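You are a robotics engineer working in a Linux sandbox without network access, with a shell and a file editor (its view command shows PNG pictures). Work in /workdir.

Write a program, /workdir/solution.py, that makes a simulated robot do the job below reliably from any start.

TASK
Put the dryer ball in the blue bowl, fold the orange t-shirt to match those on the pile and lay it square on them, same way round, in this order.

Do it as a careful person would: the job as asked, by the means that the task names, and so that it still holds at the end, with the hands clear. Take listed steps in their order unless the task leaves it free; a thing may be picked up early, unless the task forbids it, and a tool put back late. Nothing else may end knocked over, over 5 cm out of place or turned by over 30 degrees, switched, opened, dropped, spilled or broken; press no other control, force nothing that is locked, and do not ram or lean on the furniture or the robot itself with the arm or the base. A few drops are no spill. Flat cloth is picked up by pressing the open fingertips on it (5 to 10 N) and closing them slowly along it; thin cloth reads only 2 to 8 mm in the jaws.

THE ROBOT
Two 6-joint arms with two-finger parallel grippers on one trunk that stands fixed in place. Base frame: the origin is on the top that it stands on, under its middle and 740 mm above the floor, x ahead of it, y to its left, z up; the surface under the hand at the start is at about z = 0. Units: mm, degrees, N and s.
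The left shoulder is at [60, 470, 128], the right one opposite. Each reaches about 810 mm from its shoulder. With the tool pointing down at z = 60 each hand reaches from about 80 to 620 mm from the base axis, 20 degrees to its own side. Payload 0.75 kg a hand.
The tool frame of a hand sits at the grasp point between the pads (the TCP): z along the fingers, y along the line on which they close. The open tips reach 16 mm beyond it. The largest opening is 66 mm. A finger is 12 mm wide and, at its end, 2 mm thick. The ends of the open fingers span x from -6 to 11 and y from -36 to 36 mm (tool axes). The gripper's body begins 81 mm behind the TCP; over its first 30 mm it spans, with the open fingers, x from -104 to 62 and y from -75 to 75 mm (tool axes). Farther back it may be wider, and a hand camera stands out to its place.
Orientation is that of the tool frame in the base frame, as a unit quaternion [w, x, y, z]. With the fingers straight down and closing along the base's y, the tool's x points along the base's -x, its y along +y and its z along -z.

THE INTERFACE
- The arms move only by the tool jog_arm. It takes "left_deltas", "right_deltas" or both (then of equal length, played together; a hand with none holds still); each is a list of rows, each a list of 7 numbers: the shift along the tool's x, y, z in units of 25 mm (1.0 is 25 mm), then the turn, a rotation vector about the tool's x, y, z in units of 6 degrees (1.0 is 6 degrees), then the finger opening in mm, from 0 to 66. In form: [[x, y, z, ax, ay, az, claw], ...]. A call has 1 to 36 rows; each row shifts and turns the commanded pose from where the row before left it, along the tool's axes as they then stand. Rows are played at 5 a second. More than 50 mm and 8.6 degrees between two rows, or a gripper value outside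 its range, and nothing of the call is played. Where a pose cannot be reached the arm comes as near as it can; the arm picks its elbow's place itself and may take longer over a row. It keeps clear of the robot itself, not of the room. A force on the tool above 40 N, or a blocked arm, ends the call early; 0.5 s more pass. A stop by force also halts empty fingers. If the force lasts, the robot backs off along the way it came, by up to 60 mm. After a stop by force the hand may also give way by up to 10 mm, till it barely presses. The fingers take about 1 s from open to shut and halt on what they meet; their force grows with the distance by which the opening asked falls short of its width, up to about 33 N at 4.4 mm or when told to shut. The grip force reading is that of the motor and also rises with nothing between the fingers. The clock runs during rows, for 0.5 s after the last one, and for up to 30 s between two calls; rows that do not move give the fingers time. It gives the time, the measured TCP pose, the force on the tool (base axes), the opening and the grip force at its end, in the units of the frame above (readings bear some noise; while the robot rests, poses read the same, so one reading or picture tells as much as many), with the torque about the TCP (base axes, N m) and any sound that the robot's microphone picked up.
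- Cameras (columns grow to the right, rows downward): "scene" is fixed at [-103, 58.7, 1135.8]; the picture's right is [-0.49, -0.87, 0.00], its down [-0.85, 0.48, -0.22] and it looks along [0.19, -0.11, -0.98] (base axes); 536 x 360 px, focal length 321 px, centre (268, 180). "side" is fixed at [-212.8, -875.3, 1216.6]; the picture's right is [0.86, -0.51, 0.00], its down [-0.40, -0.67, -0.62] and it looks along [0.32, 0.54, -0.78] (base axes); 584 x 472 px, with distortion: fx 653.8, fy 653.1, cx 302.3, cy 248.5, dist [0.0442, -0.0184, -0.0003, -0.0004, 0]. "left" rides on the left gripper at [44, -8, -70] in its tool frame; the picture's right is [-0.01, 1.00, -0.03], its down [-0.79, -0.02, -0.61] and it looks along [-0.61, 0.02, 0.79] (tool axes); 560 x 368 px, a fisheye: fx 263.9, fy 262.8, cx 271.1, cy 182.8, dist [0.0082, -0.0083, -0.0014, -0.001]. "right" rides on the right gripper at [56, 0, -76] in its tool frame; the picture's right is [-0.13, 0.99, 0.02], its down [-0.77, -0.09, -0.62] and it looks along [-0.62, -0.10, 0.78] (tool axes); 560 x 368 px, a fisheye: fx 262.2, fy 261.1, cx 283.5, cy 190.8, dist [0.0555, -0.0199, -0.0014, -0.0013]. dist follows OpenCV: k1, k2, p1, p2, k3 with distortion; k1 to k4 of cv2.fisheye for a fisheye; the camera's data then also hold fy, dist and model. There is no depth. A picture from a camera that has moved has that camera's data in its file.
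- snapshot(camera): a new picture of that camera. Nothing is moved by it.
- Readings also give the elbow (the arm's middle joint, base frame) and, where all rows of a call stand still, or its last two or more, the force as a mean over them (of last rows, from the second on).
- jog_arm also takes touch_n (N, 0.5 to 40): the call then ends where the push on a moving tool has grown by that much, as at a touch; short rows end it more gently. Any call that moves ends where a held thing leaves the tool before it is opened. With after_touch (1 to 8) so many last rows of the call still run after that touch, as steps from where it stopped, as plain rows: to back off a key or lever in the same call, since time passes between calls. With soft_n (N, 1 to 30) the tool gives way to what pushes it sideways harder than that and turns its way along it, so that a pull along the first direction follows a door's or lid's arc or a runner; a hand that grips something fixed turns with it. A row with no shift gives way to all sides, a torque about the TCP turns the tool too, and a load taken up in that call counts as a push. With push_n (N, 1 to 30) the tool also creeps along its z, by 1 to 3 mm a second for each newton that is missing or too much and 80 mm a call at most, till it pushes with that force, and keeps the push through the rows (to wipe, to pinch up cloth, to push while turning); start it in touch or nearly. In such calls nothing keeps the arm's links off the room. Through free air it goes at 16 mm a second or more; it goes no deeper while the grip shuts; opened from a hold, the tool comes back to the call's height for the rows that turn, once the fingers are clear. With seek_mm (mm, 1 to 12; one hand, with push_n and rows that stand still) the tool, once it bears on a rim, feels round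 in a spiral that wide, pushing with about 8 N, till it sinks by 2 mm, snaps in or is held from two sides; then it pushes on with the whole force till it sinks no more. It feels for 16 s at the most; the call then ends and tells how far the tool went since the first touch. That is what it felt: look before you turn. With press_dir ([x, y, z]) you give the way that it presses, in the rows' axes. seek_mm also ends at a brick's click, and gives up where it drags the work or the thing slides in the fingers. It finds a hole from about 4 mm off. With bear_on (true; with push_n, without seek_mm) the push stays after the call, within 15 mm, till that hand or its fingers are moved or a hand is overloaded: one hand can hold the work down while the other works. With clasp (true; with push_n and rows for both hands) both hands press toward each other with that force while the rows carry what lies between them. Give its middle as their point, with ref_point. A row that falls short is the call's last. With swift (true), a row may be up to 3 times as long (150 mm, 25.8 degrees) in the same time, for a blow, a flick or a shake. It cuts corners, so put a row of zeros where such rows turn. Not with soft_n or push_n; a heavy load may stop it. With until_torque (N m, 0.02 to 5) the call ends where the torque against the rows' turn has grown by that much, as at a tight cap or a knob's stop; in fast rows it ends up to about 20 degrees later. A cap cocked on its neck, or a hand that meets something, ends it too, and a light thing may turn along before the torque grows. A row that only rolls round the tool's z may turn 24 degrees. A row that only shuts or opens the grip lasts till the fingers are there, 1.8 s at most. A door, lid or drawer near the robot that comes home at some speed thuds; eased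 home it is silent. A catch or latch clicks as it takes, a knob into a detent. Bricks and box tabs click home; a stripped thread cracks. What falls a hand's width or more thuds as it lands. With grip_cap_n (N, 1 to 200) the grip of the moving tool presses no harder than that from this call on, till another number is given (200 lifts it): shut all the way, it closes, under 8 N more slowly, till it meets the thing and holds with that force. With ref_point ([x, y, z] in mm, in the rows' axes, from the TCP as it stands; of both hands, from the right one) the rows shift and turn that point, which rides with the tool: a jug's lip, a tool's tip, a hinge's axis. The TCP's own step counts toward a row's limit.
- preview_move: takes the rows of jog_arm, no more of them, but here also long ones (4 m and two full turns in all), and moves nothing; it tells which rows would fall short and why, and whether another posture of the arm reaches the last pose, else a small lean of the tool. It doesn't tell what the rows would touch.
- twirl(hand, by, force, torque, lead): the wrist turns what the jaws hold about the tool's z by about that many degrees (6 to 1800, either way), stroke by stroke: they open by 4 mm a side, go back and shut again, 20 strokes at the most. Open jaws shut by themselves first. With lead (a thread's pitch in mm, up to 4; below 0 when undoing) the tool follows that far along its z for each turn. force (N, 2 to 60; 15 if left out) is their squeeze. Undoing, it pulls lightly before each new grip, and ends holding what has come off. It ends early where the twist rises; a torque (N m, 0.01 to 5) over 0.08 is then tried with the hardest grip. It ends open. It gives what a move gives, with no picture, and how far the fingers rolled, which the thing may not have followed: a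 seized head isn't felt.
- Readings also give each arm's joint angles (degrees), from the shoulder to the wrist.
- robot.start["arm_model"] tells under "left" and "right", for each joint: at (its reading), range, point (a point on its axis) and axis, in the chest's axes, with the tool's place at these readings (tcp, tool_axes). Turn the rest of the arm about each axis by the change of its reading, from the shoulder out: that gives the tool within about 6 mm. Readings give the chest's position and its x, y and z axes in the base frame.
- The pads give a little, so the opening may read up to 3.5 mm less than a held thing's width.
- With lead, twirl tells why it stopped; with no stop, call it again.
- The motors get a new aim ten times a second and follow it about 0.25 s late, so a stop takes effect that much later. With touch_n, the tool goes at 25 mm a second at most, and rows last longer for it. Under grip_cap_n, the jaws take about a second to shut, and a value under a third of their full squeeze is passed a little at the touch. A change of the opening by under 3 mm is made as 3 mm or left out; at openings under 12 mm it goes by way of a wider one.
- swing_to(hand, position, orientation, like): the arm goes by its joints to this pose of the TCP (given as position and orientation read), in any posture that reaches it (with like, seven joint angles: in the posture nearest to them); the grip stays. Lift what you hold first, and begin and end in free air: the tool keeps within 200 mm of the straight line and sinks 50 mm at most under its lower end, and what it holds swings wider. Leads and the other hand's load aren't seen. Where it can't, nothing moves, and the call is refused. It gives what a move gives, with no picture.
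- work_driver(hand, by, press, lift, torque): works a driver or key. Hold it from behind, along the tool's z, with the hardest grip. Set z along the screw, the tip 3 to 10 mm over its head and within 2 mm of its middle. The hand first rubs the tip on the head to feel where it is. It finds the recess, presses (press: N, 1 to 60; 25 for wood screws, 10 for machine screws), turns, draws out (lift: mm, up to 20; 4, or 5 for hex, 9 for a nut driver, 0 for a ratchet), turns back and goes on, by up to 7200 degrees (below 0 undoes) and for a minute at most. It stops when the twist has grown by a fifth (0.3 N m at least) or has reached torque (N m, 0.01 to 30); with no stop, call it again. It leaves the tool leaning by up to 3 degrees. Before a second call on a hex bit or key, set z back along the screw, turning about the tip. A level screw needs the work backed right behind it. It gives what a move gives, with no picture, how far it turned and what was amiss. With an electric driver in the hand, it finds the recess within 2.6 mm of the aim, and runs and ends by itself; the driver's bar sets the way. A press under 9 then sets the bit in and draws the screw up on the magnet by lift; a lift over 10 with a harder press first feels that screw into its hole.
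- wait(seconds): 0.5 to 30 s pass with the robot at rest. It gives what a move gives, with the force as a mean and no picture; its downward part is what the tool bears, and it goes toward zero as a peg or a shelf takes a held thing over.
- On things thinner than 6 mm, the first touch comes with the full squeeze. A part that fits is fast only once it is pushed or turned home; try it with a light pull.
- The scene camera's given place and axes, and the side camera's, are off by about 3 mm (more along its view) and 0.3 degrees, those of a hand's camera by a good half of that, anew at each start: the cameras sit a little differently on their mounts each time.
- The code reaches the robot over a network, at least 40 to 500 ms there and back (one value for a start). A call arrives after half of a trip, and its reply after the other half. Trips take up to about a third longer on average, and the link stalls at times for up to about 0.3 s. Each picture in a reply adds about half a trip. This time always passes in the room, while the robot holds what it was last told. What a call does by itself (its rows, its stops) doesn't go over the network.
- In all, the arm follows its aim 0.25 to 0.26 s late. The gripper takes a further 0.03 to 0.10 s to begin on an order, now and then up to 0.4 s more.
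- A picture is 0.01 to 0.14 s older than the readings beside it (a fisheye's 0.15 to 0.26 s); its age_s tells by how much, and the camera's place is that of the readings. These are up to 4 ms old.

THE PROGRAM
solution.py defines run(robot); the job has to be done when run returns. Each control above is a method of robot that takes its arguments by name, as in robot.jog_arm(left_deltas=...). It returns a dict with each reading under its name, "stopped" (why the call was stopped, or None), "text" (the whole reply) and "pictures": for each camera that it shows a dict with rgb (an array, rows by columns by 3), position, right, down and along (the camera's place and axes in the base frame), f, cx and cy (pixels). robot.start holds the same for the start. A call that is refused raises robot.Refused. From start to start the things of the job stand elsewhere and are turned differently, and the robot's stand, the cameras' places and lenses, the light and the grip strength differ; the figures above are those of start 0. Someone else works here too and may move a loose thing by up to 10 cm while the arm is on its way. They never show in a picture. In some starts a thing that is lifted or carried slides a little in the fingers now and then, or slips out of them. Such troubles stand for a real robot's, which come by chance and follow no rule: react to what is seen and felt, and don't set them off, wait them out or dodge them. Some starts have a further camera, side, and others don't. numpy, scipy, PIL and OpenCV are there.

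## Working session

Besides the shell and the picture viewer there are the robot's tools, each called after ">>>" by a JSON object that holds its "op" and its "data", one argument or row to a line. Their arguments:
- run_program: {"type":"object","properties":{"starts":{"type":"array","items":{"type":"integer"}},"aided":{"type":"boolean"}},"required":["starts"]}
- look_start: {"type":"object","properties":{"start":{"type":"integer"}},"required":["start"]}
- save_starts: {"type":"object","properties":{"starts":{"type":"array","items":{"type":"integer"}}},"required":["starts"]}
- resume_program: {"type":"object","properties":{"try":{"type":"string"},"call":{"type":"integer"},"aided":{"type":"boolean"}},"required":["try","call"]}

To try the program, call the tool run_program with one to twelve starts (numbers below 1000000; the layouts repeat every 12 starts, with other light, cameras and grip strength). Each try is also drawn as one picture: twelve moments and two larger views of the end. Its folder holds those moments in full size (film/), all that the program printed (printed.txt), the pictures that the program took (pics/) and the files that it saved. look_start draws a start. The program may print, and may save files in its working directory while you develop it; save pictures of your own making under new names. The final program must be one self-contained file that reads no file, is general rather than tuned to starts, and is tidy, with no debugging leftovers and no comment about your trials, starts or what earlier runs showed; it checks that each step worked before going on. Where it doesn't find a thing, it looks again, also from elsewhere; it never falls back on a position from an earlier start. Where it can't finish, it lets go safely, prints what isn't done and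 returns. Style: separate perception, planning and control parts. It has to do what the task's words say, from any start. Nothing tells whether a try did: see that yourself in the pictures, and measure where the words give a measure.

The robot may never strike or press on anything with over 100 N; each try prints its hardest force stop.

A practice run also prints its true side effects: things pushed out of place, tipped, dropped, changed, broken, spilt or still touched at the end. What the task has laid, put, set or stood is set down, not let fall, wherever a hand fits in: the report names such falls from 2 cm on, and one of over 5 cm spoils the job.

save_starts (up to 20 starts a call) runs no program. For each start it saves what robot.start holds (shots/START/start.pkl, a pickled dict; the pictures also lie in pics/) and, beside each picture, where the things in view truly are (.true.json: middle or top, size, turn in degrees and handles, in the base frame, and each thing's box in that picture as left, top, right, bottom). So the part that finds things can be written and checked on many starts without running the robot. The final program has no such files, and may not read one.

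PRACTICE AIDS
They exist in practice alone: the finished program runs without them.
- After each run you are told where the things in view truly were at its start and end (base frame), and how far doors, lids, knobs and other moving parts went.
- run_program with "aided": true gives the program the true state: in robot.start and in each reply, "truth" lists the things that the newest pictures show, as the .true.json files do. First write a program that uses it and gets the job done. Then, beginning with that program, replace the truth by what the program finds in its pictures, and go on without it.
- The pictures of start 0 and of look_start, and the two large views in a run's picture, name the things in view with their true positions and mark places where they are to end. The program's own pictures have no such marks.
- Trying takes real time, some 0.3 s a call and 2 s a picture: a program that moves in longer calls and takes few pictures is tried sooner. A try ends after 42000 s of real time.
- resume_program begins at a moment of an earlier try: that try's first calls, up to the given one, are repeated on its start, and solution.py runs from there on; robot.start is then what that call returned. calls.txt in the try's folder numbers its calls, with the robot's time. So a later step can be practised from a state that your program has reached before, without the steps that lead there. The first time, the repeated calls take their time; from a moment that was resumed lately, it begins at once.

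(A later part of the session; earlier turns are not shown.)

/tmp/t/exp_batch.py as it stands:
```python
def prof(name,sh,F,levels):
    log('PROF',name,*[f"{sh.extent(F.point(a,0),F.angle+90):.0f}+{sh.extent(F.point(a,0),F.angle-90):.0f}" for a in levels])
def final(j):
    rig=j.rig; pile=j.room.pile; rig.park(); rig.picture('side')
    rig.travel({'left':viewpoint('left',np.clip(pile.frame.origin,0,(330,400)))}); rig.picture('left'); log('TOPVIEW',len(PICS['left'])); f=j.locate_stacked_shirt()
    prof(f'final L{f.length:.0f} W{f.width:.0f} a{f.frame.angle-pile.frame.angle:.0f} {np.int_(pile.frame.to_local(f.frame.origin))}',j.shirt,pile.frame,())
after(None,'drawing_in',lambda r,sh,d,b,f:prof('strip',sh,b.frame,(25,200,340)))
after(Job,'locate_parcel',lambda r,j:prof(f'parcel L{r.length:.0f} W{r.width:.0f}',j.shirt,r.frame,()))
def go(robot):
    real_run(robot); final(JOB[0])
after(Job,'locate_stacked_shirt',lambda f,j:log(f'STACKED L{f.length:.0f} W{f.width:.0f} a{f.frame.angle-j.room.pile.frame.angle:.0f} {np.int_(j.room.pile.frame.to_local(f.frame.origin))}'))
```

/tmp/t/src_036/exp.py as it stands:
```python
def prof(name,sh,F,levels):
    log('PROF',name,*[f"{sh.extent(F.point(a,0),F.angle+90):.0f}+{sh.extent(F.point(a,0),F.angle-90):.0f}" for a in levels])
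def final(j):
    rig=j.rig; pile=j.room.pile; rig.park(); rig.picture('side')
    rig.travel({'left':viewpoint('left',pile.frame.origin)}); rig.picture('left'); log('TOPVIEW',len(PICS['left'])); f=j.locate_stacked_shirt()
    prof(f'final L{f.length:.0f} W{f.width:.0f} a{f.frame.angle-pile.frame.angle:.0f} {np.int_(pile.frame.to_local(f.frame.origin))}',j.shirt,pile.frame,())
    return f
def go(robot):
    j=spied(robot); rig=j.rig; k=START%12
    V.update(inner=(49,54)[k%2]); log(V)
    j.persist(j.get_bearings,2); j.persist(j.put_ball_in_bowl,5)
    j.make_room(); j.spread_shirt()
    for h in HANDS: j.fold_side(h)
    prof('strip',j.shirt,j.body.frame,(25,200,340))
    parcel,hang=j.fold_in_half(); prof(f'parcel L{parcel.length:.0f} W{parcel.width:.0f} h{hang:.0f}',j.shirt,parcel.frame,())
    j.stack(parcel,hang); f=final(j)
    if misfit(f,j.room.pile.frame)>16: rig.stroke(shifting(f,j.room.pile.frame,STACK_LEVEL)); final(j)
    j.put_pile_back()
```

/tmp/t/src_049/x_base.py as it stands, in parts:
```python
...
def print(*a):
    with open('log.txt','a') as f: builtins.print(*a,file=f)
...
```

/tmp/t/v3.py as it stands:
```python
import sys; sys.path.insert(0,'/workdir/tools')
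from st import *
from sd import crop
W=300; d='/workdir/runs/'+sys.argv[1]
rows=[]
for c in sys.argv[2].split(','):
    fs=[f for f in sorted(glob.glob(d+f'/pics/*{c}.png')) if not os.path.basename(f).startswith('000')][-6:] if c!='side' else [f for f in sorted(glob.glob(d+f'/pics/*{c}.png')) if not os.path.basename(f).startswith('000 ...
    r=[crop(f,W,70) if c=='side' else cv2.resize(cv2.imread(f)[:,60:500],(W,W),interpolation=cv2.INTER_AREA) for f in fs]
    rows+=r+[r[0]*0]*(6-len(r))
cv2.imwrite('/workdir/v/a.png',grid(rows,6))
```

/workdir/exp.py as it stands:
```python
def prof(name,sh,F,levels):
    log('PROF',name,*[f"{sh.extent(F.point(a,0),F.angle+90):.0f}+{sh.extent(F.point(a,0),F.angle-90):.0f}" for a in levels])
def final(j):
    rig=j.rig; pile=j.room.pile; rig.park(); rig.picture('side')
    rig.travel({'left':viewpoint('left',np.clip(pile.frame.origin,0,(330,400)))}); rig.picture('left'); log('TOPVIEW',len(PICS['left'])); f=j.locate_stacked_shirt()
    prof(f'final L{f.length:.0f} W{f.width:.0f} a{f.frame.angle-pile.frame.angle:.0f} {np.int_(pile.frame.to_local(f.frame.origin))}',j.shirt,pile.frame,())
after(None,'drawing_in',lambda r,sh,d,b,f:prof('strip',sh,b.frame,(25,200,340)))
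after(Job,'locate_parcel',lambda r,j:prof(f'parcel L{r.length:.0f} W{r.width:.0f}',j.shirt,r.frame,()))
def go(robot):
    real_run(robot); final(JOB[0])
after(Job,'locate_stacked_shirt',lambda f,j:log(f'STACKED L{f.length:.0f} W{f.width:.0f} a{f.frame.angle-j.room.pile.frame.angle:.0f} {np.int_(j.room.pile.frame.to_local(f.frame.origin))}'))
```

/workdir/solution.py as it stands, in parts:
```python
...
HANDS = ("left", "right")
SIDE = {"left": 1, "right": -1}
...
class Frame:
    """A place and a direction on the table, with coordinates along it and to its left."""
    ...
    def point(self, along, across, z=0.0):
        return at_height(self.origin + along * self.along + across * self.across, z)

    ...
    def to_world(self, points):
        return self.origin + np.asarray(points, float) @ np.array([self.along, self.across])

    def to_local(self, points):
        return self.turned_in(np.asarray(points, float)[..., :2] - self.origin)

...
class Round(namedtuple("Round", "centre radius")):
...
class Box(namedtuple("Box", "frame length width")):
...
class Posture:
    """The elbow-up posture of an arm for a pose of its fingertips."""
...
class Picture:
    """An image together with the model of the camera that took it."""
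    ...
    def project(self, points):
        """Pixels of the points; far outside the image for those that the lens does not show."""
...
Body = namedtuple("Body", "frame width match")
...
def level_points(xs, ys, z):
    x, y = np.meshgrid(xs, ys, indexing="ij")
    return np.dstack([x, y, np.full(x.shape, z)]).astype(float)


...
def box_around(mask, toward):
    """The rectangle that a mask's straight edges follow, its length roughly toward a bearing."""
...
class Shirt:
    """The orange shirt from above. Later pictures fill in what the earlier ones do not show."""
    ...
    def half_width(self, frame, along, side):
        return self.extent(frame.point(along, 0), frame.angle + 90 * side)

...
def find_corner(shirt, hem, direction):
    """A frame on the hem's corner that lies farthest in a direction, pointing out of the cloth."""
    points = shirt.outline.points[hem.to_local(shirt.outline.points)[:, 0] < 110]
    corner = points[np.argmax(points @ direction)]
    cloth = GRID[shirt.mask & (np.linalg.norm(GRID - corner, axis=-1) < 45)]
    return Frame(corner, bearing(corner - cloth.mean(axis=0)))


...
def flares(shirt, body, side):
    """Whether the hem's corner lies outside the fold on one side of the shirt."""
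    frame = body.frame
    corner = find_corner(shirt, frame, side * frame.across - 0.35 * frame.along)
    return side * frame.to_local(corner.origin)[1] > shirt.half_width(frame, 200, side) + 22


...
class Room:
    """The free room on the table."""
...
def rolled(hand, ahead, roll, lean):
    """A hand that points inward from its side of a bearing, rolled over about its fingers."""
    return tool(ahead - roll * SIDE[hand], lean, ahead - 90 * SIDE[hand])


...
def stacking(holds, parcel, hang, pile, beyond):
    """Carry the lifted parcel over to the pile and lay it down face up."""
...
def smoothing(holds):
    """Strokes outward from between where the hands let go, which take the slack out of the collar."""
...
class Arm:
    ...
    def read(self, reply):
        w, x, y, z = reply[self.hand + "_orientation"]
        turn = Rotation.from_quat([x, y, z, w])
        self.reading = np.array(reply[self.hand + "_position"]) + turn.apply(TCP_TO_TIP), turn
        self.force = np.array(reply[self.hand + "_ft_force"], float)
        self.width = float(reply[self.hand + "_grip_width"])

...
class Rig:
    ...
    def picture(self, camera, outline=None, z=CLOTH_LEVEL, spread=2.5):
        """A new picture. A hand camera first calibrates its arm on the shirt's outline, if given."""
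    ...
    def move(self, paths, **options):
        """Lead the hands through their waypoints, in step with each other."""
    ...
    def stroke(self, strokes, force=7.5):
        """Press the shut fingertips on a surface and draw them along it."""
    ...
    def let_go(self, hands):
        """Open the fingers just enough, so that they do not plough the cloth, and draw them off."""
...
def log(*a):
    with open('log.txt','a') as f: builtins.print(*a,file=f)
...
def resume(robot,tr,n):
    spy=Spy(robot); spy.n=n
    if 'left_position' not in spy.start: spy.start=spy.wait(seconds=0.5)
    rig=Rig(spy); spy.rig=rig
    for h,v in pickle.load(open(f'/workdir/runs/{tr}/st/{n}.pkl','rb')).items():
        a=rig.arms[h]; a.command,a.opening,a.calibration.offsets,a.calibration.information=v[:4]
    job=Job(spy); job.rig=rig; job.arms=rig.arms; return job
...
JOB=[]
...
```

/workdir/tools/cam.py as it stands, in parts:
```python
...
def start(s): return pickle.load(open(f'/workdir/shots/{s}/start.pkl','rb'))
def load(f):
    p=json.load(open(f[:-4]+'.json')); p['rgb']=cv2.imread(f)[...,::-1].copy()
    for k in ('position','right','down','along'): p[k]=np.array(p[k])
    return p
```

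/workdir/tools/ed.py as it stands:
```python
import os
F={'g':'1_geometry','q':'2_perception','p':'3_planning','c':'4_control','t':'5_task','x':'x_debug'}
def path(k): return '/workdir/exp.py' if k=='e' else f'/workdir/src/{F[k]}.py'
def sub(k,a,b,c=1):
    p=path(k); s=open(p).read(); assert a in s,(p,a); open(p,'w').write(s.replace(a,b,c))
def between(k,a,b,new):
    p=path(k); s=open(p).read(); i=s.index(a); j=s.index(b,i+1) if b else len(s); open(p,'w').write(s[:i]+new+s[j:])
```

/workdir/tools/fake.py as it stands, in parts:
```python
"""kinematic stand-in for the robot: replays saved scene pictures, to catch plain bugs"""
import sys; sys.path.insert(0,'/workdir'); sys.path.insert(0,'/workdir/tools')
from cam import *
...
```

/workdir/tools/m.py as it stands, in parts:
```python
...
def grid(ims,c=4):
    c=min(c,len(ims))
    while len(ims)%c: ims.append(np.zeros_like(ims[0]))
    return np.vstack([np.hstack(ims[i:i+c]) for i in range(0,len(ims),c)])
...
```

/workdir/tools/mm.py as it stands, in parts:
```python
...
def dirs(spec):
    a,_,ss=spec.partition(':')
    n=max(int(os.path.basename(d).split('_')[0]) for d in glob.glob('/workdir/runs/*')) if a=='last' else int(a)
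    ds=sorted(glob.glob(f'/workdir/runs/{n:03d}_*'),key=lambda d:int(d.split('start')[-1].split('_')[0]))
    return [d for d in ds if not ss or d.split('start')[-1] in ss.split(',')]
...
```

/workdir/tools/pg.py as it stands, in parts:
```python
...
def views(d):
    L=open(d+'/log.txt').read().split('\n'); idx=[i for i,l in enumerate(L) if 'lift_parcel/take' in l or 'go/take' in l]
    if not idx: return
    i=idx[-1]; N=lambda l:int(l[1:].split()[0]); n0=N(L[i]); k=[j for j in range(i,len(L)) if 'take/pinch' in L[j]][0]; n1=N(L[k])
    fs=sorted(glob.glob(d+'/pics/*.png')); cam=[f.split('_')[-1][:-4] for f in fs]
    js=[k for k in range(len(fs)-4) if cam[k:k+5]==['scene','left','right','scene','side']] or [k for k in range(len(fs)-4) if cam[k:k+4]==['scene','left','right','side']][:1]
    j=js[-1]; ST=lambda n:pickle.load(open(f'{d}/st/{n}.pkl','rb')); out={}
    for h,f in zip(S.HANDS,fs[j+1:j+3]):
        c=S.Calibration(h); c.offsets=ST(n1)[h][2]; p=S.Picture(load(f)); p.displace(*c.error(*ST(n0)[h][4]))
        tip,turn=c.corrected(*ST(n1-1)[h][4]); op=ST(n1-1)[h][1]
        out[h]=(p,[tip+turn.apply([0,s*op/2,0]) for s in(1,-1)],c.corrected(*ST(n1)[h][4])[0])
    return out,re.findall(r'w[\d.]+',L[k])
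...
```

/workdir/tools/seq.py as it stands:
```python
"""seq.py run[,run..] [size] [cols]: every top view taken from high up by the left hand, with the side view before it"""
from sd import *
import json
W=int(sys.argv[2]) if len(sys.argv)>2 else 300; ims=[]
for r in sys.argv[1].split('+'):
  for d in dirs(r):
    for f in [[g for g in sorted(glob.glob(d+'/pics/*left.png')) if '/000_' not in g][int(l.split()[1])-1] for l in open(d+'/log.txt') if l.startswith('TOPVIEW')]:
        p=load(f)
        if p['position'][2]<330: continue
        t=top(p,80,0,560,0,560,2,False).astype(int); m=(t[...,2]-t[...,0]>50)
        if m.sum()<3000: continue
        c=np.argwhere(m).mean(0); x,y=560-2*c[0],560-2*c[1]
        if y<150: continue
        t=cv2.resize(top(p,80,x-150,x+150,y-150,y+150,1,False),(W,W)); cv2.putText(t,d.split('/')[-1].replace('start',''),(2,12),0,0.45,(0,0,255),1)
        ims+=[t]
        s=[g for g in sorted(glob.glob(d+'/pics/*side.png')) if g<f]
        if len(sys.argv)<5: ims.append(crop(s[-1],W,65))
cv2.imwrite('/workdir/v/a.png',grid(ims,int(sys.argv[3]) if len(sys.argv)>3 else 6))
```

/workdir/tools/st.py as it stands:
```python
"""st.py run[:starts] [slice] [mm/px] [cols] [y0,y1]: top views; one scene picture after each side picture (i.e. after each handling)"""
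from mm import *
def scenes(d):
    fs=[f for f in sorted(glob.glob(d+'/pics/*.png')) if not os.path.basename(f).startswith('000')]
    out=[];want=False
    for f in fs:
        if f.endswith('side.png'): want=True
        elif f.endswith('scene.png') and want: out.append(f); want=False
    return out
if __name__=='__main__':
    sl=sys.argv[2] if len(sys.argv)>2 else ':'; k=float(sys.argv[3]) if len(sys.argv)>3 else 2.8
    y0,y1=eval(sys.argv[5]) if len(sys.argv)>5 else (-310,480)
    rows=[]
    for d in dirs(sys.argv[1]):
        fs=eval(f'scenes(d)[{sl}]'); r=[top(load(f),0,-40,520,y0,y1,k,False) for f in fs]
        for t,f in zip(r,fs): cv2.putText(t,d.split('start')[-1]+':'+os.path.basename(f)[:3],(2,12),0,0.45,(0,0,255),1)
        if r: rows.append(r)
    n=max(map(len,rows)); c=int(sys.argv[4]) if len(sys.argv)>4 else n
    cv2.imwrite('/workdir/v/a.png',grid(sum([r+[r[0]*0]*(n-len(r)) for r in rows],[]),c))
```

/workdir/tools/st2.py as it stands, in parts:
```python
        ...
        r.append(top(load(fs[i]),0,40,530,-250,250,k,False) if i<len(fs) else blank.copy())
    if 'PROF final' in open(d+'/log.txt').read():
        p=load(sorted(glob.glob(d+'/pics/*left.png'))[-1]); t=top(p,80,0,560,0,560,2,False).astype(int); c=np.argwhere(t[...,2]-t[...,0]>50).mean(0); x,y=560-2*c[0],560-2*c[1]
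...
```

View /workdir/v/a.png

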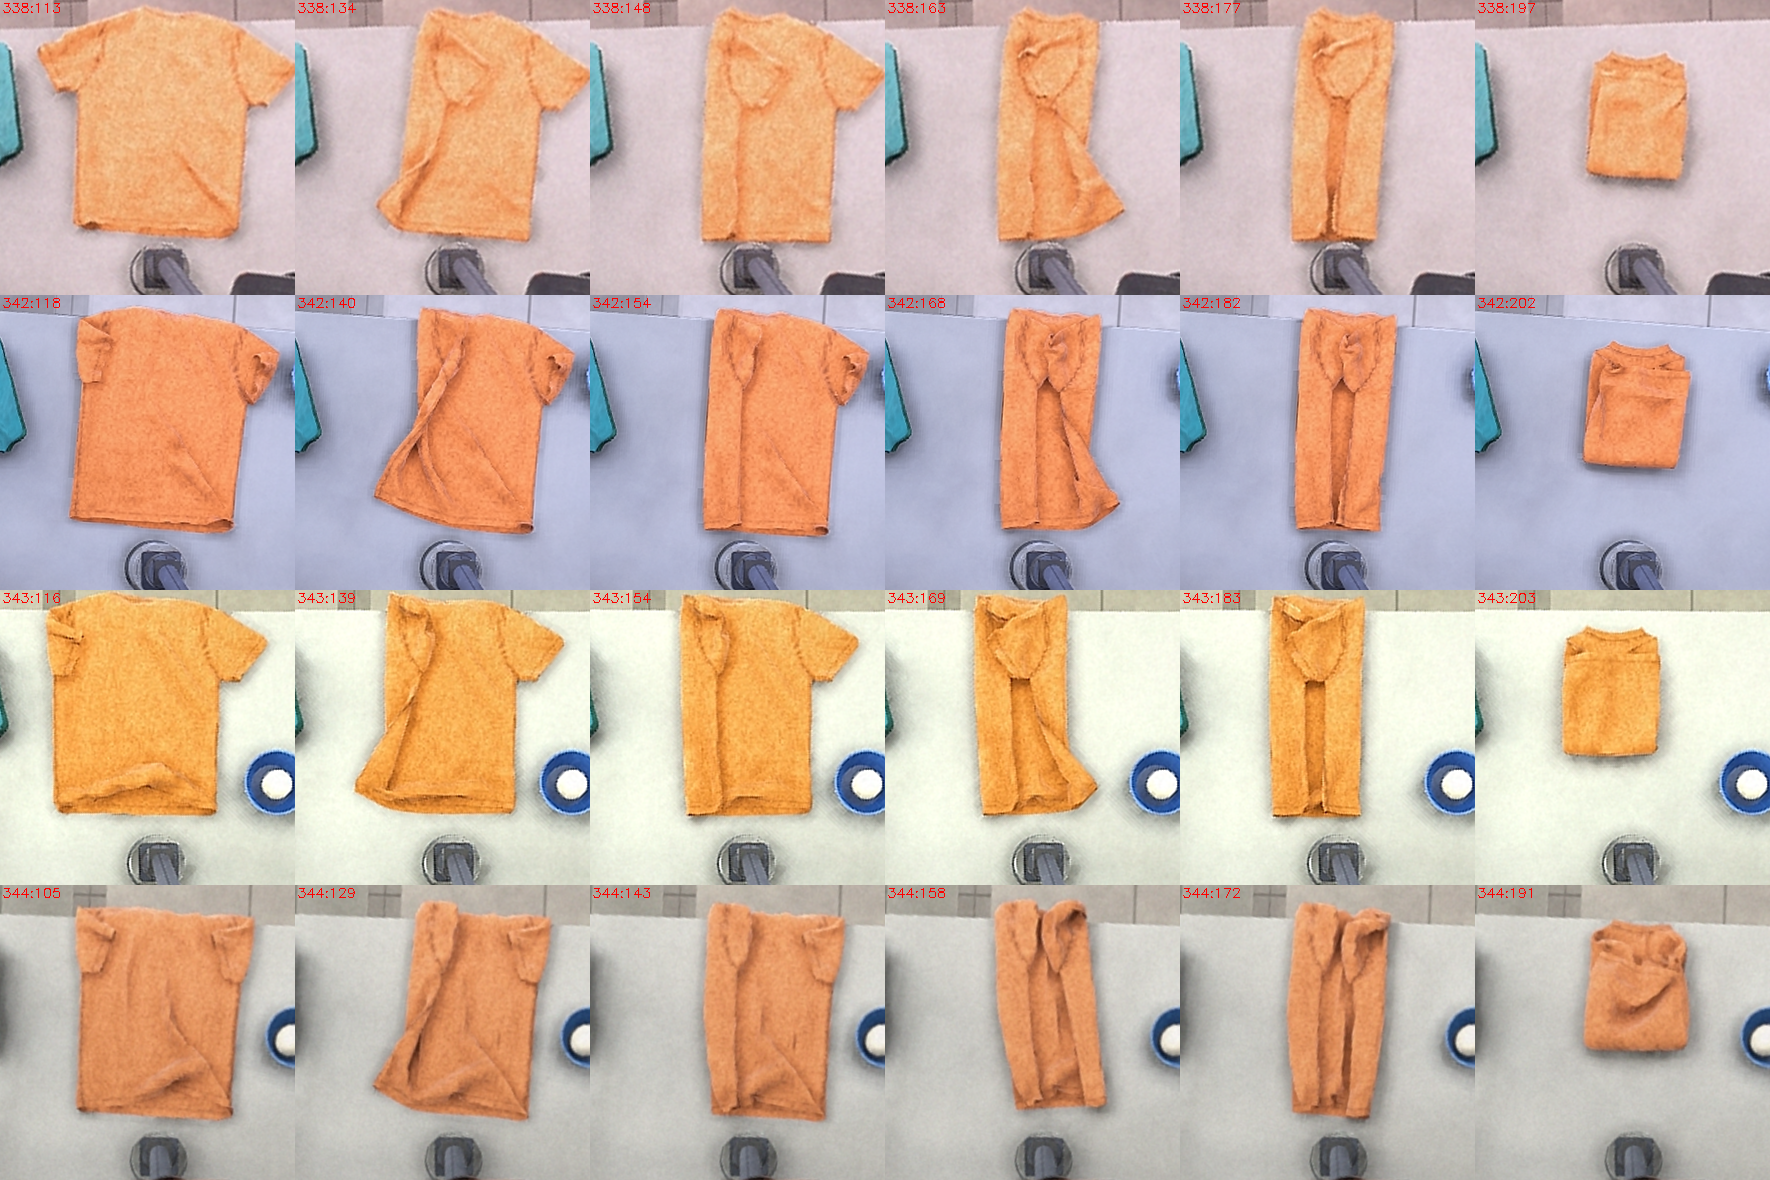

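```bash
cd /workdir/tools; cat > /tmp/t/fl.py <<'EOF'
import sys,re; sys.path.insert(0,'/workdir/tools'); sys.path.insert(0,'/workdir')
from st import *
import solution as S, pickle
from multiprocessing import Pool
S.log=lambda *a:0
num=lambda s:[float(x) for x in re.findall(r'-?\d+\.?\d*',s.replace('float64',''))]
def one(d):
    L=open(d+'/log.txt').read().split('\n'); b=[num(l) for l in L if l.startswith('body Body')]
    fs=scenes(d)
    if not b or not fs: return []
    body=S.Body(S.Frame(b[-1][:2],b[-1][2]),b[-1][3],1); F=body.frame; out=[]
    for f in fs[2:7]:
        sh=S.Shirt([S.Picture(load(f))]); bx=S.box_around(sh.mask,F.angle)
        if bx.length<330 or sh.half_width(F,320,1)>135: continue
        side=1 if sh.half_width(F,320,-1)>135 else -1
        c=F.to_local(S.find_corner(sh,F,side*F.across-0.35*F.along).origin)
        old=side*c[1]-sh.half_width(F,200,side); tot=side*c[1]+sh.half_width(F,50,-side)
        out.append((d[-3:]+':'+os.path.basename(f)[:3],side,int(old),int(old+sh.half_width(F,50,-side)-sh.half_width(F,200,-side)),int(tot)))
    return out
D=sum([dirs(r) for r in ('039','042','043','047','049','050')],[])
R=sum(Pool(4).map(one,D),[])
for side in (1,-1):
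    r=sorted([x for x in R if x[1]==side],key=lambda x:x[4])
    print(side,len(r),' '.join(f'{x[2]}/{x[3]}/{x[4]}' for x in r[::6]))
    print([x for x in r if 8<x[2]<36 or 8<x[3]<30])
EOF
python /tmp/t/fl.py; cat hf.py | head -12
```

```text
1 141 -25/-25/215 -23/-26/226 -13/-17/228 -12/-11/230 -9/-9/231 -10/-7/232 -14/-11/233 0/-6/234 -11/-9/235 -7/-3/237 -18/-16/238 -12/-9/242 54/51/289 49/47/294 49/50/296 55/54/297 43/33/299 52/54/300 60/54/302 51/48/303 52/54/305 55/59/306 54/54/309 55/55/316
[('307:136', 1, 35, 25, 308), ('289:127', 1, 35, 51, 318)]
-1 140 -13/-17/141 -1/-16/147 -5/-8/150 -6/-17/152 -1/-9/153 -7/-20/155 -9/-21/157 -8/-20/158 1/-13/159 -8/-17/161 -2/-6/163 -2/-5/165 65/27/214 68/60/218 61/52/220 63/61/222 59/51/224 63/50/225 63/53/226 65/55/228 70/64/229 66/42/231 67/53/234 83/76/239
[('289:169', -1, 11, -12, 160), ('347:177', -1, 11, -3, 163), ('344:158', -1, 25, -10, 178), ('296:151', -1, 65, 27, 214)]
"""hf.py run:starts[+run:starts]: strip, lifted hem (left, right cam), release side view, parcel, plough views"""
from st import *
from sd import crop
ims=[]; W=250
for r in sys.argv[1].split('+'):
  for d in dirs(r):
    fs=sorted(glob.glob(d+'/pics/*.png')); cam=[f.split('_')[-1][:-4] for f in fs]
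    i=[k for k in range(len(fs)-7) if cam[k:k+7]==['scene','left','right','scene','left','right','side']][-1]
    T=lambda f:cv2.resize(top(load(f),10,40,520,-240,240,1,False),(W,W),interpolation=cv2.INTER_AREA)
    R=lambda f:cv2.resize(cv2.imread(f)[:,96:464],(W,W),interpolation=cv2.INTER_AREA)
    t=T(fs[i-1]); cv2.putText(t,d.split('start')[-1],(2,12),0,0.45,(0,0,255),1)
    j=[k for k in range(i+7,len(fs)-4) if cam[k:k+4]==['scene','left','right','scene']][0]
```

```bash
cd /workdir; cat > /tmp/t/e5.py <<'EOF'
import sys; sys.path.insert(0,'/workdir/tools')
from ed import *
between('q','def flares','def shows_front','''def flares(shirt, body, side):
    """Whether the hem's corner lies outside the fold on one side, so that the shirt is wider there."""
    frame = body.frame
    corner = find_corner(shirt, frame, side * frame.across - 0.35 * frame.along)
    at_hem = side * frame.to_local(corner.origin)[1] + shirt.half_width(frame, 50, -side)
    return at_hem > shirt.half_width(frame, 200, side) + shirt.half_width(frame, 200, -side) + 12


''')
EOF
python /tmp/t/e5.py; cd tools; cat > /tmp/t/pv.py <<'EOF'
import sys; sys.path.insert(0,'/workdir/tools'); sys.path.insert(0,'/workdir')
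from st import *
import solution as S
S.log=lambda *a:0
ims=[]
for r in sys.argv[1].split('+'):
  for d in dirs(r):
    for f in scenes(d)[4:9]:
        P=S.Picture(load(f)); sh=S.Shirt([P],14); b=S.box_around(sh.mask,0)
        if b.length<290: break
    else: continue
    g=S.level_points(np.arange(130,-130,-1.),np.arange(110,-110,-1.),14); g[...,:2]=b.frame.to_world(g[...,:2]); q=np.float32(P.project(g))
    t=cv2.remap(P.rgb,q[...,0],q[...,1],cv2.INTER_CUBIC)[...,1]; m=np.median(t[80:180,60:160]); t=np.uint8(np.dstack([np.clip((t/m-1)*450+150,0,255)]*3)); cv2.putText(t,d[-3:],(2,12),0,0.45,(0,0,255),1); ims.append(t)
cv2.imwrite('/workdir/v/a.png',grid(ims,8))
EOF
rm -f ../v/a.png; python /tmp/t/pv.py 049+050
```

```text
(no output)
```

View /workdir/v/a.png

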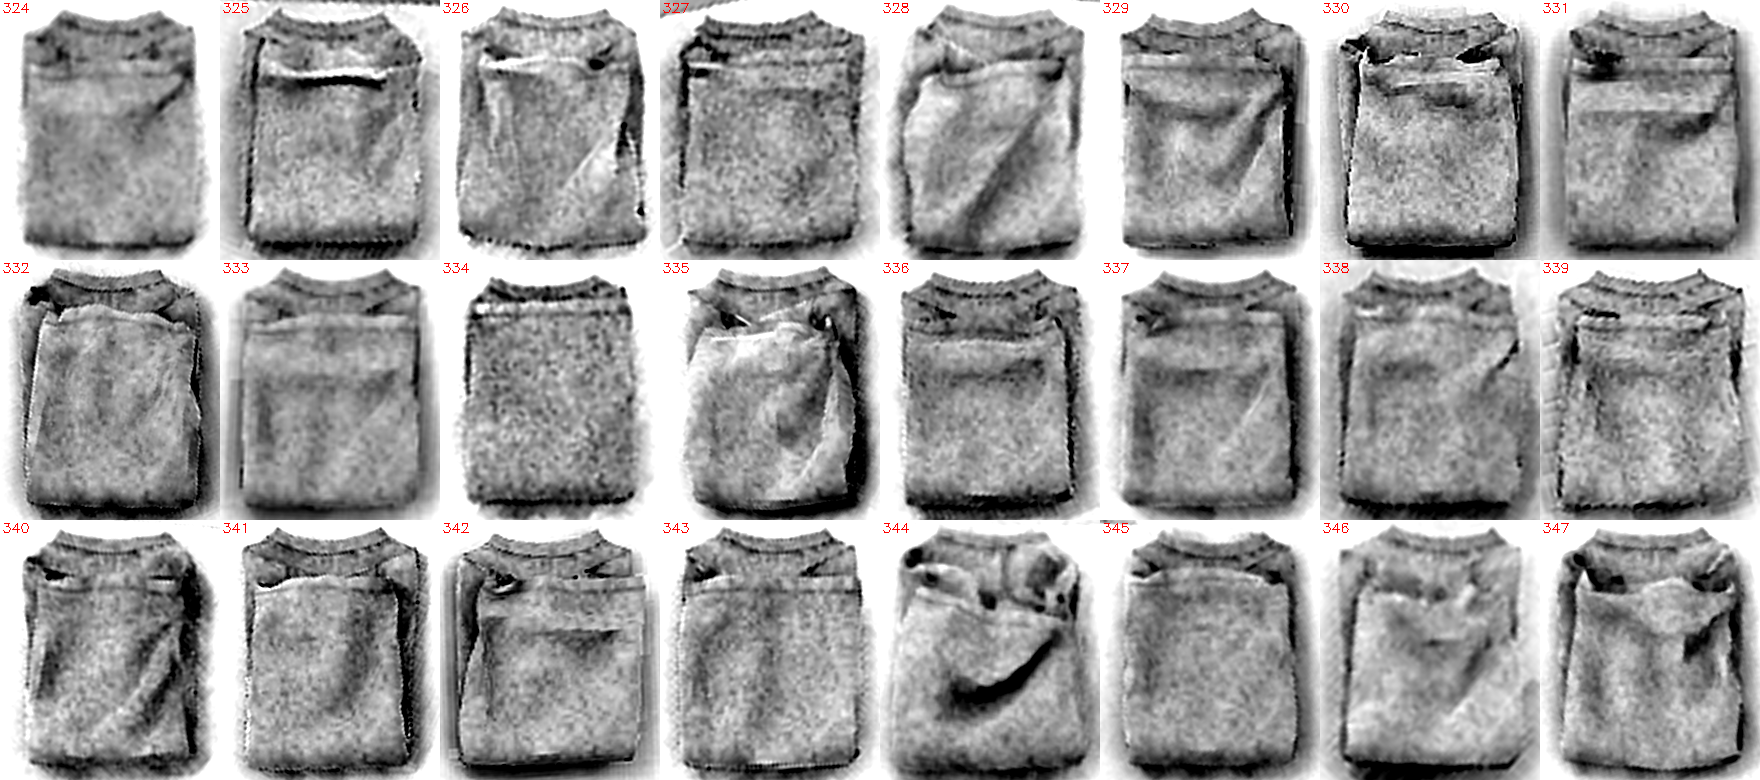

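```bash
cd /workdir/tools; cat > /tmp/t/nk.py <<'EOF'
import sys,re; sys.path.insert(0,'/workdir/tools'); sys.path.insert(0,'/workdir')
from st import *
import solution as S
num=lambda s:[float(x) for x in re.findall(r'-?\d+\.?\d*',s.replace('float64',''))]
ims=[]
for r in sys.argv[1].split('+'):
  for d in dirs(r):
    L=open(d+'/log.txt').read().split('\n'); l=[x for x in L if 'stack/carry' in x][-1]; print(d[-3:],l[l.index('carry')+6:])
    a=num(l.split('carry')[1])[:3]; b=num(l.split('|')[1])[:3]; c=(np.array(a)+b)/2-[15,0,10]
    fs=sorted(glob.glob(d+'/pics/*side.png'))
    if len(fs)>2:
        P=S.Picture(load(fs[-2])); u,v=np.int_(P.project(c[None,None])[0,0]); ims.append(cv2.resize(cv2.imread(fs[-2])[v-45:v+45,u-55:u+55],(330,270),interpolation=cv2.INTER_CUBIC))
    else: ims.append(np.zeros((270,330,3),np.uint8))
    f=sorted(glob.glob(d+'/pics/*left.png'))[-1]; P=S.Picture(load(f)); bx=S.box_around(S.Shirt([P],70).mask,0); x,y=bx.frame.point(-60,0)[:2]
    ims.append(cv2.resize(top(load(f),70,x-90,x+90,y-110,y+110,0.667,False),(330,270)))
cv2.imwrite('/workdir/v/a.png',grid(ims,4))
EOF
rm -f ../v/a.png; python /tmp/t/nk.py 050:339,342,338,346+047:318+049:329
```

```text
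338 l[267 337 88] e[-2 -4 4] F[ 0 -2 3] w6.7 L37 | r[260 221 90] e[-1 1 6] F[2 6 3] w7.5 L42
339 l[194 282 90] e[ 0 -2 6] F[ 0 -4 4] w7.5 L31 | r[195 165 86] e[-7 3 2] F[ 1 10 2] w7.8 L37
342 l[283 322 88] e[-2 -3 4] F[ 1 -3 4] w6.2 L39 | r[281 205 83] e[-4 1 -1] F[ -8 -13 -2] w7.0 L37
346 l[241 386 85] e[ 2 -1 1] F[ 0 -2 3] w6.1 L26 | r[219 267 86] e[-2 0 2] F[0 1 3] w6.1 L51
318 l[286 322 89] e[-2 -2 5] F[ 0 -2 3] w4.8 L40 | r[280 197 83] e[-3 1 -1] F[ 4 11 2] w6.2 L37
329 l[270 349 87] e[-3 -5 3] F[ 0 -5 4] w8.1 L36 | r[255 235 84] e[-5 2 0] F[ -5 -13 -1] w6.4 L42
```

View /workdir/v/a.png

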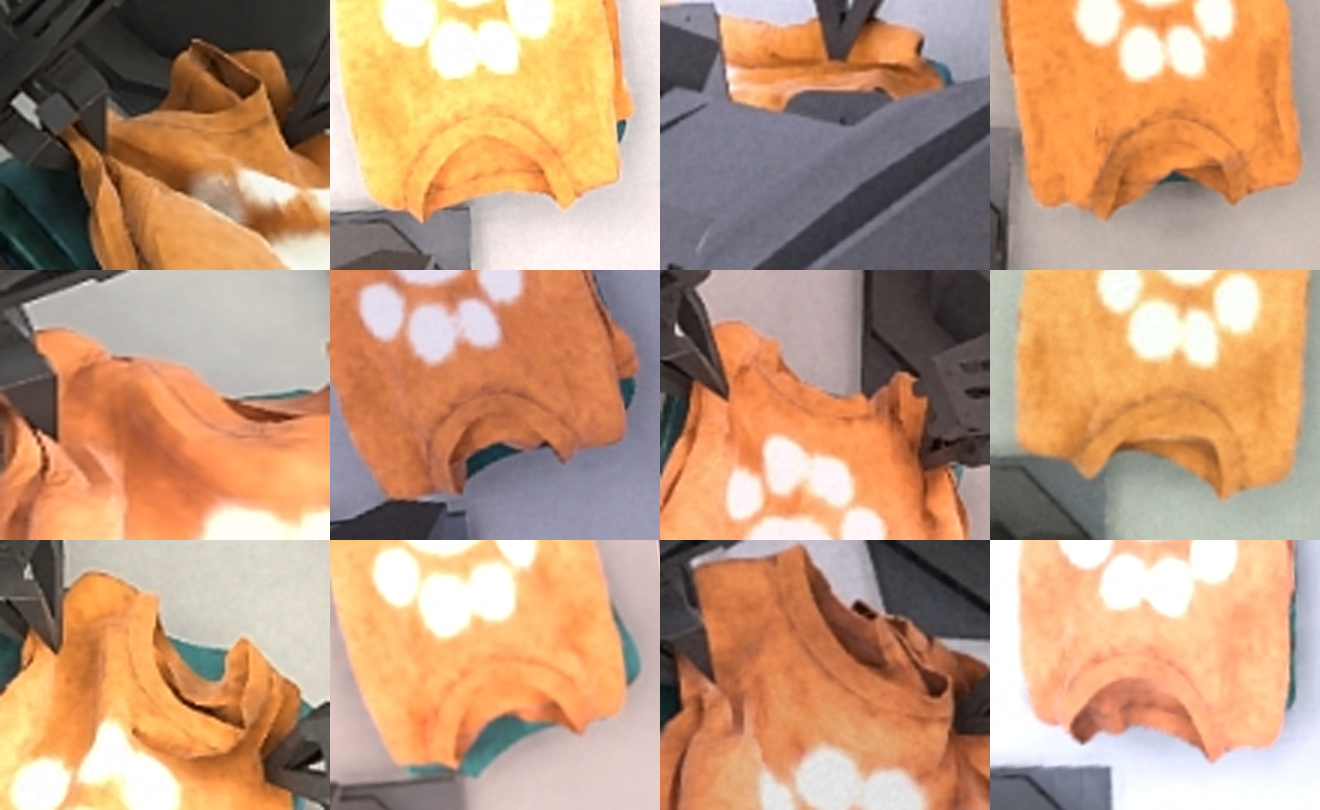

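```bash
cd /workdir; for s in 342 339; do grep -B4 -A1 "stack/carry" runs/050_start$s/log.txt | cut -c1-140; grep "found the pile\|beyond\|PROF parcel" runs/050_start$s/log.txt | tail -4 | cut -c1-60;  grep -n "jog_arm" runs/050_start$s/calls.txt | sed -n '150,215p' | grep -i " 3[0-9] rows\|1[0-9] rows" | tail -12 | cut -c1-100; done; sed -n '215,228p' runs/050_start342/calls.txt | cut -c1-120; cat /tmp/t/after.sh
```

```text
[210 344s/1299] pinch/press l[365 63 5] e[1 0 7] F[0 0 9] w53.8 L12 | r[351 -80 6] e[ 3 -2 7] F[ 0 -1 16] w54.1 L9
[211 345s/1312] pinch/press r[351 -80 6] e[ 3 -2 2] F[ 2 1 10] w54.1 L9
[212 348s/1364] take/pinch l[366 29 5] e[ 6 -1 11] F[ 3 -2 13] w7.3 L26 | r[358 -46 7] e[6 0 8] F[ 1 1 10] w7.3 L23
[213 351s/1427] lift_parcel/carry l[243 61 164] e[-3 -3 -3] F[ 6 -11 -1] w6.2 L55 | r[235 -56 163] e[ 1 1 -4] F[ 5 11 -2] w7.0 L54
[215 359s/1570] stack/carry l[289 322 112] e[ 4 -3 28] F[ 7 -3 -1] w6.2 L39 | r[285 203 101] e[ 0 0 17] F[ 0 3 -4] w7.0 L39
[216 361s/1595] stack/carry l[283 322 88] e[-2 -3 4] F[ 1 -3 4] w6.2 L39 | r[281 205 83] e[-4 1 -1] F[ -8 -13 -2] w7.0 L37
[218 363s/1629] _lg/let_go l[285 325 87] e[0 1 3] F[2 0 2] w24.2 L39 | r[285 202 81] e[ 0 -3 -2] F[1 4 3] w23.9 L37
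   beyond 40
PROF parcel L234 W190
found the pile Box(frame=F([322.6 261.4],-0.3), length=np.fl
   beyond 18
[213 393s/1409] pinch/press l[376 53 4] e[2 1 7] F[0 0 6] w53.1 L7 | r[376 -90 5] e[-2 2 6] F[0 1 4] w52.8 L8
[214 394s/1426] pinch/press l[376 52 4] e[ 3 1 12] F[-2 2 15] w53.6 L7 | r[376 -89 3] e[-2 2 10] F[-4 -5 12] w53.4 L9
[215 397s/1493] take/pinch l[380 17 2] e[ 7 -3 15] F[ 3 -3 13] w8.1 L22 | r[382 -58 4] e[ 4 2 15] F[ 1 -2 13] w8.1 L23
[216 401s/1569] lift_parcel/carry l[254 37 165] e[-3 -3 -3] F[ 6 -11 0] w7.5 L53 | r[253 -78 166] e[-5 3 -2] F[ 6 10 -1] w7.8 L54
[218 409s/1717] stack/carry l[198 282 109] e[ 4 -2 26] F[ 3 -6 1] w7.5 L32 | r[200 165 102] e[-2 2 18] F[ 5 20 0] w7.8 L36
[219 411s/1747] stack/carry l[194 282 90] e[ 0 -2 6] F[ 0 -4 4] w7.5 L31 | r[195 165 86] e[-7 3 2] F[ 1 10 2] w7.8 L37
[221 412s/1777] _lg/let_go l[194 283 88] e[0 0 5] F[1 1 4] w24.4 L31 | r[198 161 81] e[-4 -2 -3] F[-3 -7 -1] w23.8 L36
   beyond 36
PROF parcel L235 W188
found the pile Box(frame=F([237.2 222.8],3.6), length=np.flo
   beyond 40
215 359.4 s jog_arm
216 360.8 s jog_arm
217 360.9 s snapshot
218 362.9 s jog_arm
219 364.6 s jog_arm
220 366.1 s jog_arm
221 368.0 s jog_arm
222 369.4 s jog_arm
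223 370.8 s jog_arm
224 377.1 s jog_arm
225 377.2 s snapshot
226 380.8 s jog_arm
227 380.9 s snapshot
228 384.2 s jog_arm
cd /workdir; date; r=$(ls runs | tail -1); tools/lg $r 50 190 | grep -v 'slab\|true ball\|stroke\|final l' | sed 's/truth.*neck/   neck/'; rm -f v/a.png; cd tools; python /tmp/t/v3.py $r side; cp ../v/a.png /tmp/t/b.png; python seq.py ${r%%_*} 300 6; python -c "
import cv2,numpy as np
a,b=cv2.imread('/tmp/t/b.png'),cv2.imread('/workdir/v/a.png'); cv2.imwrite('/workdir/v/a.png',np.hstack([a[:,300:600],a[:,900:1800],b[:,:600]]))"
```

```bash
cd /workdir; cp /tmp/t/exp_batch.py exp.py; cat >> exp.py <<'EOF'
ROLL=205
CASES={342:(214,234,((322.6,261.4),-0.3),18),339:(217,235,((237.2,222.8),3.6),34)}
def fullest_roll(hand, tip, ahead, lean):
    rolls = (roll for roll in range(90, ROLL, 2)
             if 0 < SIDE[hand] * Posture(hand, tip, rolled(hand, ahead, roll, lean)).roll < 164)
    r=max(rolls, default=90); log('roll',hand,r); return r
def go(robot):
    st=342 if robot.start['time_s']<380 else 339
    n,L,pf,beyond=CASES[st]
    j=resume(robot.r,f'050_start{st}',n); JOB.insert(0,j); rig=j.rig; rig.robot.rig=rig
    pile=Box(Frame(*pf),214,178); j.room=Room(Frame((460,0),0),Round(np.array([240.,-350]),60),pile)
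    parcel=Box(Frame((300,0),0),L,185); hang=L-67
    P=stacking({h:a.goal for h,a in j.arms.items()},parcel,hang,pile,beyond)
    rig.move({h:p[:-1] for h,p in P.items()}); rig.picture('side')
    rig.move({h:p[-1:] for h,p in P.items()})
    holds={h:p[-1] for h,p in P.items()}
    rig.let_go(HANDS); rig.picture('side'); rig.stroke(smoothing(holds))
    final(j)
EOF
cp exp.py /tmp/t/exp_roll.py; ./mk; cat > /tmp/t/a2.py <<'EOF'
import sys,re; sys.path.insert(0,'/workdir/tools'); sys.path.insert(0,'/workdir')
from st import *
import solution as S
num=lambda s:[float(x) for x in re.findall(r'-?\d+\.?\d*',s.replace('float64',''))]
ims=[]
for r in sys.argv[1].split('+'):
  for d in dirs(r):
    L=open(d+'/log.txt').read().split('\n'); l=[x for x in L if 'run/go' in x][-1]; print(d[-12:],l[l.index('go')+3:],*[x for x in L if x.startswith(('roll','PROF final','FAIL','SETB'))])
    a=num(l.split('go')[1])[:3]; b=num(l.split('|')[1])[:3]; c=(np.array(a)+b)/2-[15,0,0]
    for f in [f for f in sorted(glob.glob(d+'/pics/*side.png')) if '/000' not in f][:3]:
        P=S.Picture(load(f)); u,v=np.int_(P.project(c[None,None])[0,0]); k=int(np.linalg.norm(np.diff(P.project(np.array([[c,c+[0,0,60]]]))[0],axis=0))*1.6)
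        im=np.pad(cv2.imread(f),((300,300),(300,300),(0,0))); u+=300; v+=300
        ims.append(cv2.resize(im[v-k:v+k,u-k*11//9:u+k*11//9],(330,270),interpolation=cv2.INTER_CUBIC))
    f=sorted(glob.glob(d+'/pics/*left.png'))[-1]; P=S.Picture(load(f)); bx=S.box_around(S.Shirt([P],70).mask,0); x,y=bx.frame.point(0,0)[:2]
    ims.append(cv2.resize(top(load(f),70,x-135,x+135,y-165,y+165,1,False),(330,270)))
cv2.imwrite('/workdir/v/a.png',grid(ims,4))
EOF
```

```text
unused ['START']
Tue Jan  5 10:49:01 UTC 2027
```

>>> {"op": "resume_program", "data": {
  "try": "050_start342",
  "call": 214
}}

```text
start 342: the program ran to its end; ended at 392 s after 20 calls; force stops 0; side effects: tee pile was pushed out of place; picture: runs/051_start342/film.png
truly, at the start (base frame, mm): dryer ball middle [23.0, 187.0, 17.0], turned -88.0 degrees; blue bowl top [364.0, -310.0, -6.0], turned 94.0 degrees; orange t-shirt middle [180.0, -134.0, 11.0], its own corners (two of the hem, then the upper outer ends) [[211.0, -162.0, -7.0], [232.0, -150.0, -8.0], [219.0, -46.0, -9.0], [226.0, -264.0, -8.0]], the middle of its top edge [155.0, -177.0, -8.0], 28% lying open; enamel bowl middle [364.0, -310.0, 11.0], turned 94.0 degrees; folded t-shirt middle [313.0, 358.0, 42.0], turned 102.0 degrees; folded t-shirt middle [307.0, 350.0, 21.0], turned 103.0 degrees; folded t-shirt middle [311.0, 355.0, 0.0], turned 100.0 degrees
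truly, at the end (base frame, mm): dryer ball middle [356.0, -297.0, 21.0], turned -114.0 degrees; blue bowl top [363.0, -303.0, -6.0], turned 101.0 degrees; orange t-shirt middle [337.0, 260.0, 66.0], its own corners (two of the hem, then the upper outer ends) [[250.0, 211.0, 58.0], [265.0, 276.0, 69.0], [298.0, 292.0, 74.0], [283.0, 265.0, 71.0]], the middle of its top edge [232.0, 258.0, 54.0], 27% lying open; enamel bowl middle [363.0, -303.0, 11.0], turned 101.0 degrees; folded t-shirt middle [329.0, 253.0, 42.0], turned 88.0 degrees; folded t-shirt middle [321.0, 246.0, 21.0], turned 89.0 degrees; folded t-shirt middle [328.0, 252.0, 0.0], turned 86.0 degrees; side brush middle [273.0, 803.0, 33.0], turned 87.0 degrees; side brush middle [114.0, 812.0, 33.0], turned 87.0 degrees
```

```bash
cd /workdir; sed -i 's/^ROLL=205/ROLL=189/' exp.py; ./mk
```

```text
unused ['START']
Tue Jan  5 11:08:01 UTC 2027
```

>>> {"op": "resume_program", "data": {
  "try": "050_start342",
  "call": 214
}}

```text
start 342: the program ran to its end; ended at 391 s after 19 calls; force stops 0; side effects: tee pile was pushed out of place; picture: runs/052_start342/film.png
truly, at the start (base frame, mm): dryer ball middle [23.0, 187.0, 17.0], turned -88.0 degrees; blue bowl top [364.0, -310.0, -6.0], turned 94.0 degrees; orange t-shirt middle [180.0, -134.0, 11.0], its own corners (two of the hem, then the upper outer ends) [[211.0, -162.0, -7.0], [232.0, -150.0, -8.0], [219.0, -46.0, -9.0], [226.0, -264.0, -8.0]], the middle of its top edge [155.0, -177.0, -8.0], 28% lying open; enamel bowl middle [364.0, -310.0, 11.0], turned 94.0 degrees; folded t-shirt middle [313.0, 358.0, 42.0], turned 102.0 degrees; folded t-shirt middle [307.0, 350.0, 21.0], turned 103.0 degrees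; folded t-shirt middle [311.0, 355.0, 0.0], turned 100.0 degrees
truly, at the end (base frame, mm): dryer ball middle [356.0, -297.0, 21.0], turned -114.0 degrees; blue bowl top [363.0, -303.0, -6.0], turned 101.0 degrees; orange t-shirt middle [338.0, 258.0, 66.0], its own corners (two of the hem, then the upper outer ends) [[251.0, 210.0, 56.0], [266.0, 273.0, 70.0], [297.0, 289.0, 75.0], [284.0, 265.0, 72.0]], the middle of its top edge [233.0, 253.0, 54.0], 27% lying open; enamel bowl middle [363.0, -303.0, 11.0], turned 101.0 degrees; folded t-shirt middle [329.0, 253.0, 42.0], turned 88.0 degrees; folded t-shirt middle [321.0, 246.0, 21.0], turned 89.0 degrees; folded t-shirt middle [328.0, 252.0, 0.0], turned 86.0 degrees; side brush middle [273.0, 803.0, 33.0], turned 87.0 degrees; side brush middle [114.0, 812.0, 33.0], turned 87.0 degrees
```

```bash
cd /workdir/tools; rm -f ../v/a.png; python /tmp/t/a2.py 051+052
```

```text
051_start342 l[284 323 89] e[-1 -2 5] F[ 1 -3 3] w6.2 L40 | r[282 204 85] e[-3 0 2] F[1 4 2] w7.0 L38 roll left 140 roll right 204 PROF final L223 W203 a1 [4 2]
052_start342 l[284 322 88] e[-1 -3 3] F[ 0 -3 3] w6.2 L39 | r[282 204 83] e[-2 0 -1] F[-5 -6 0] w7.0 L37 roll left 140 roll right 188 PROF final L225 W200 a3 [6 0]
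```

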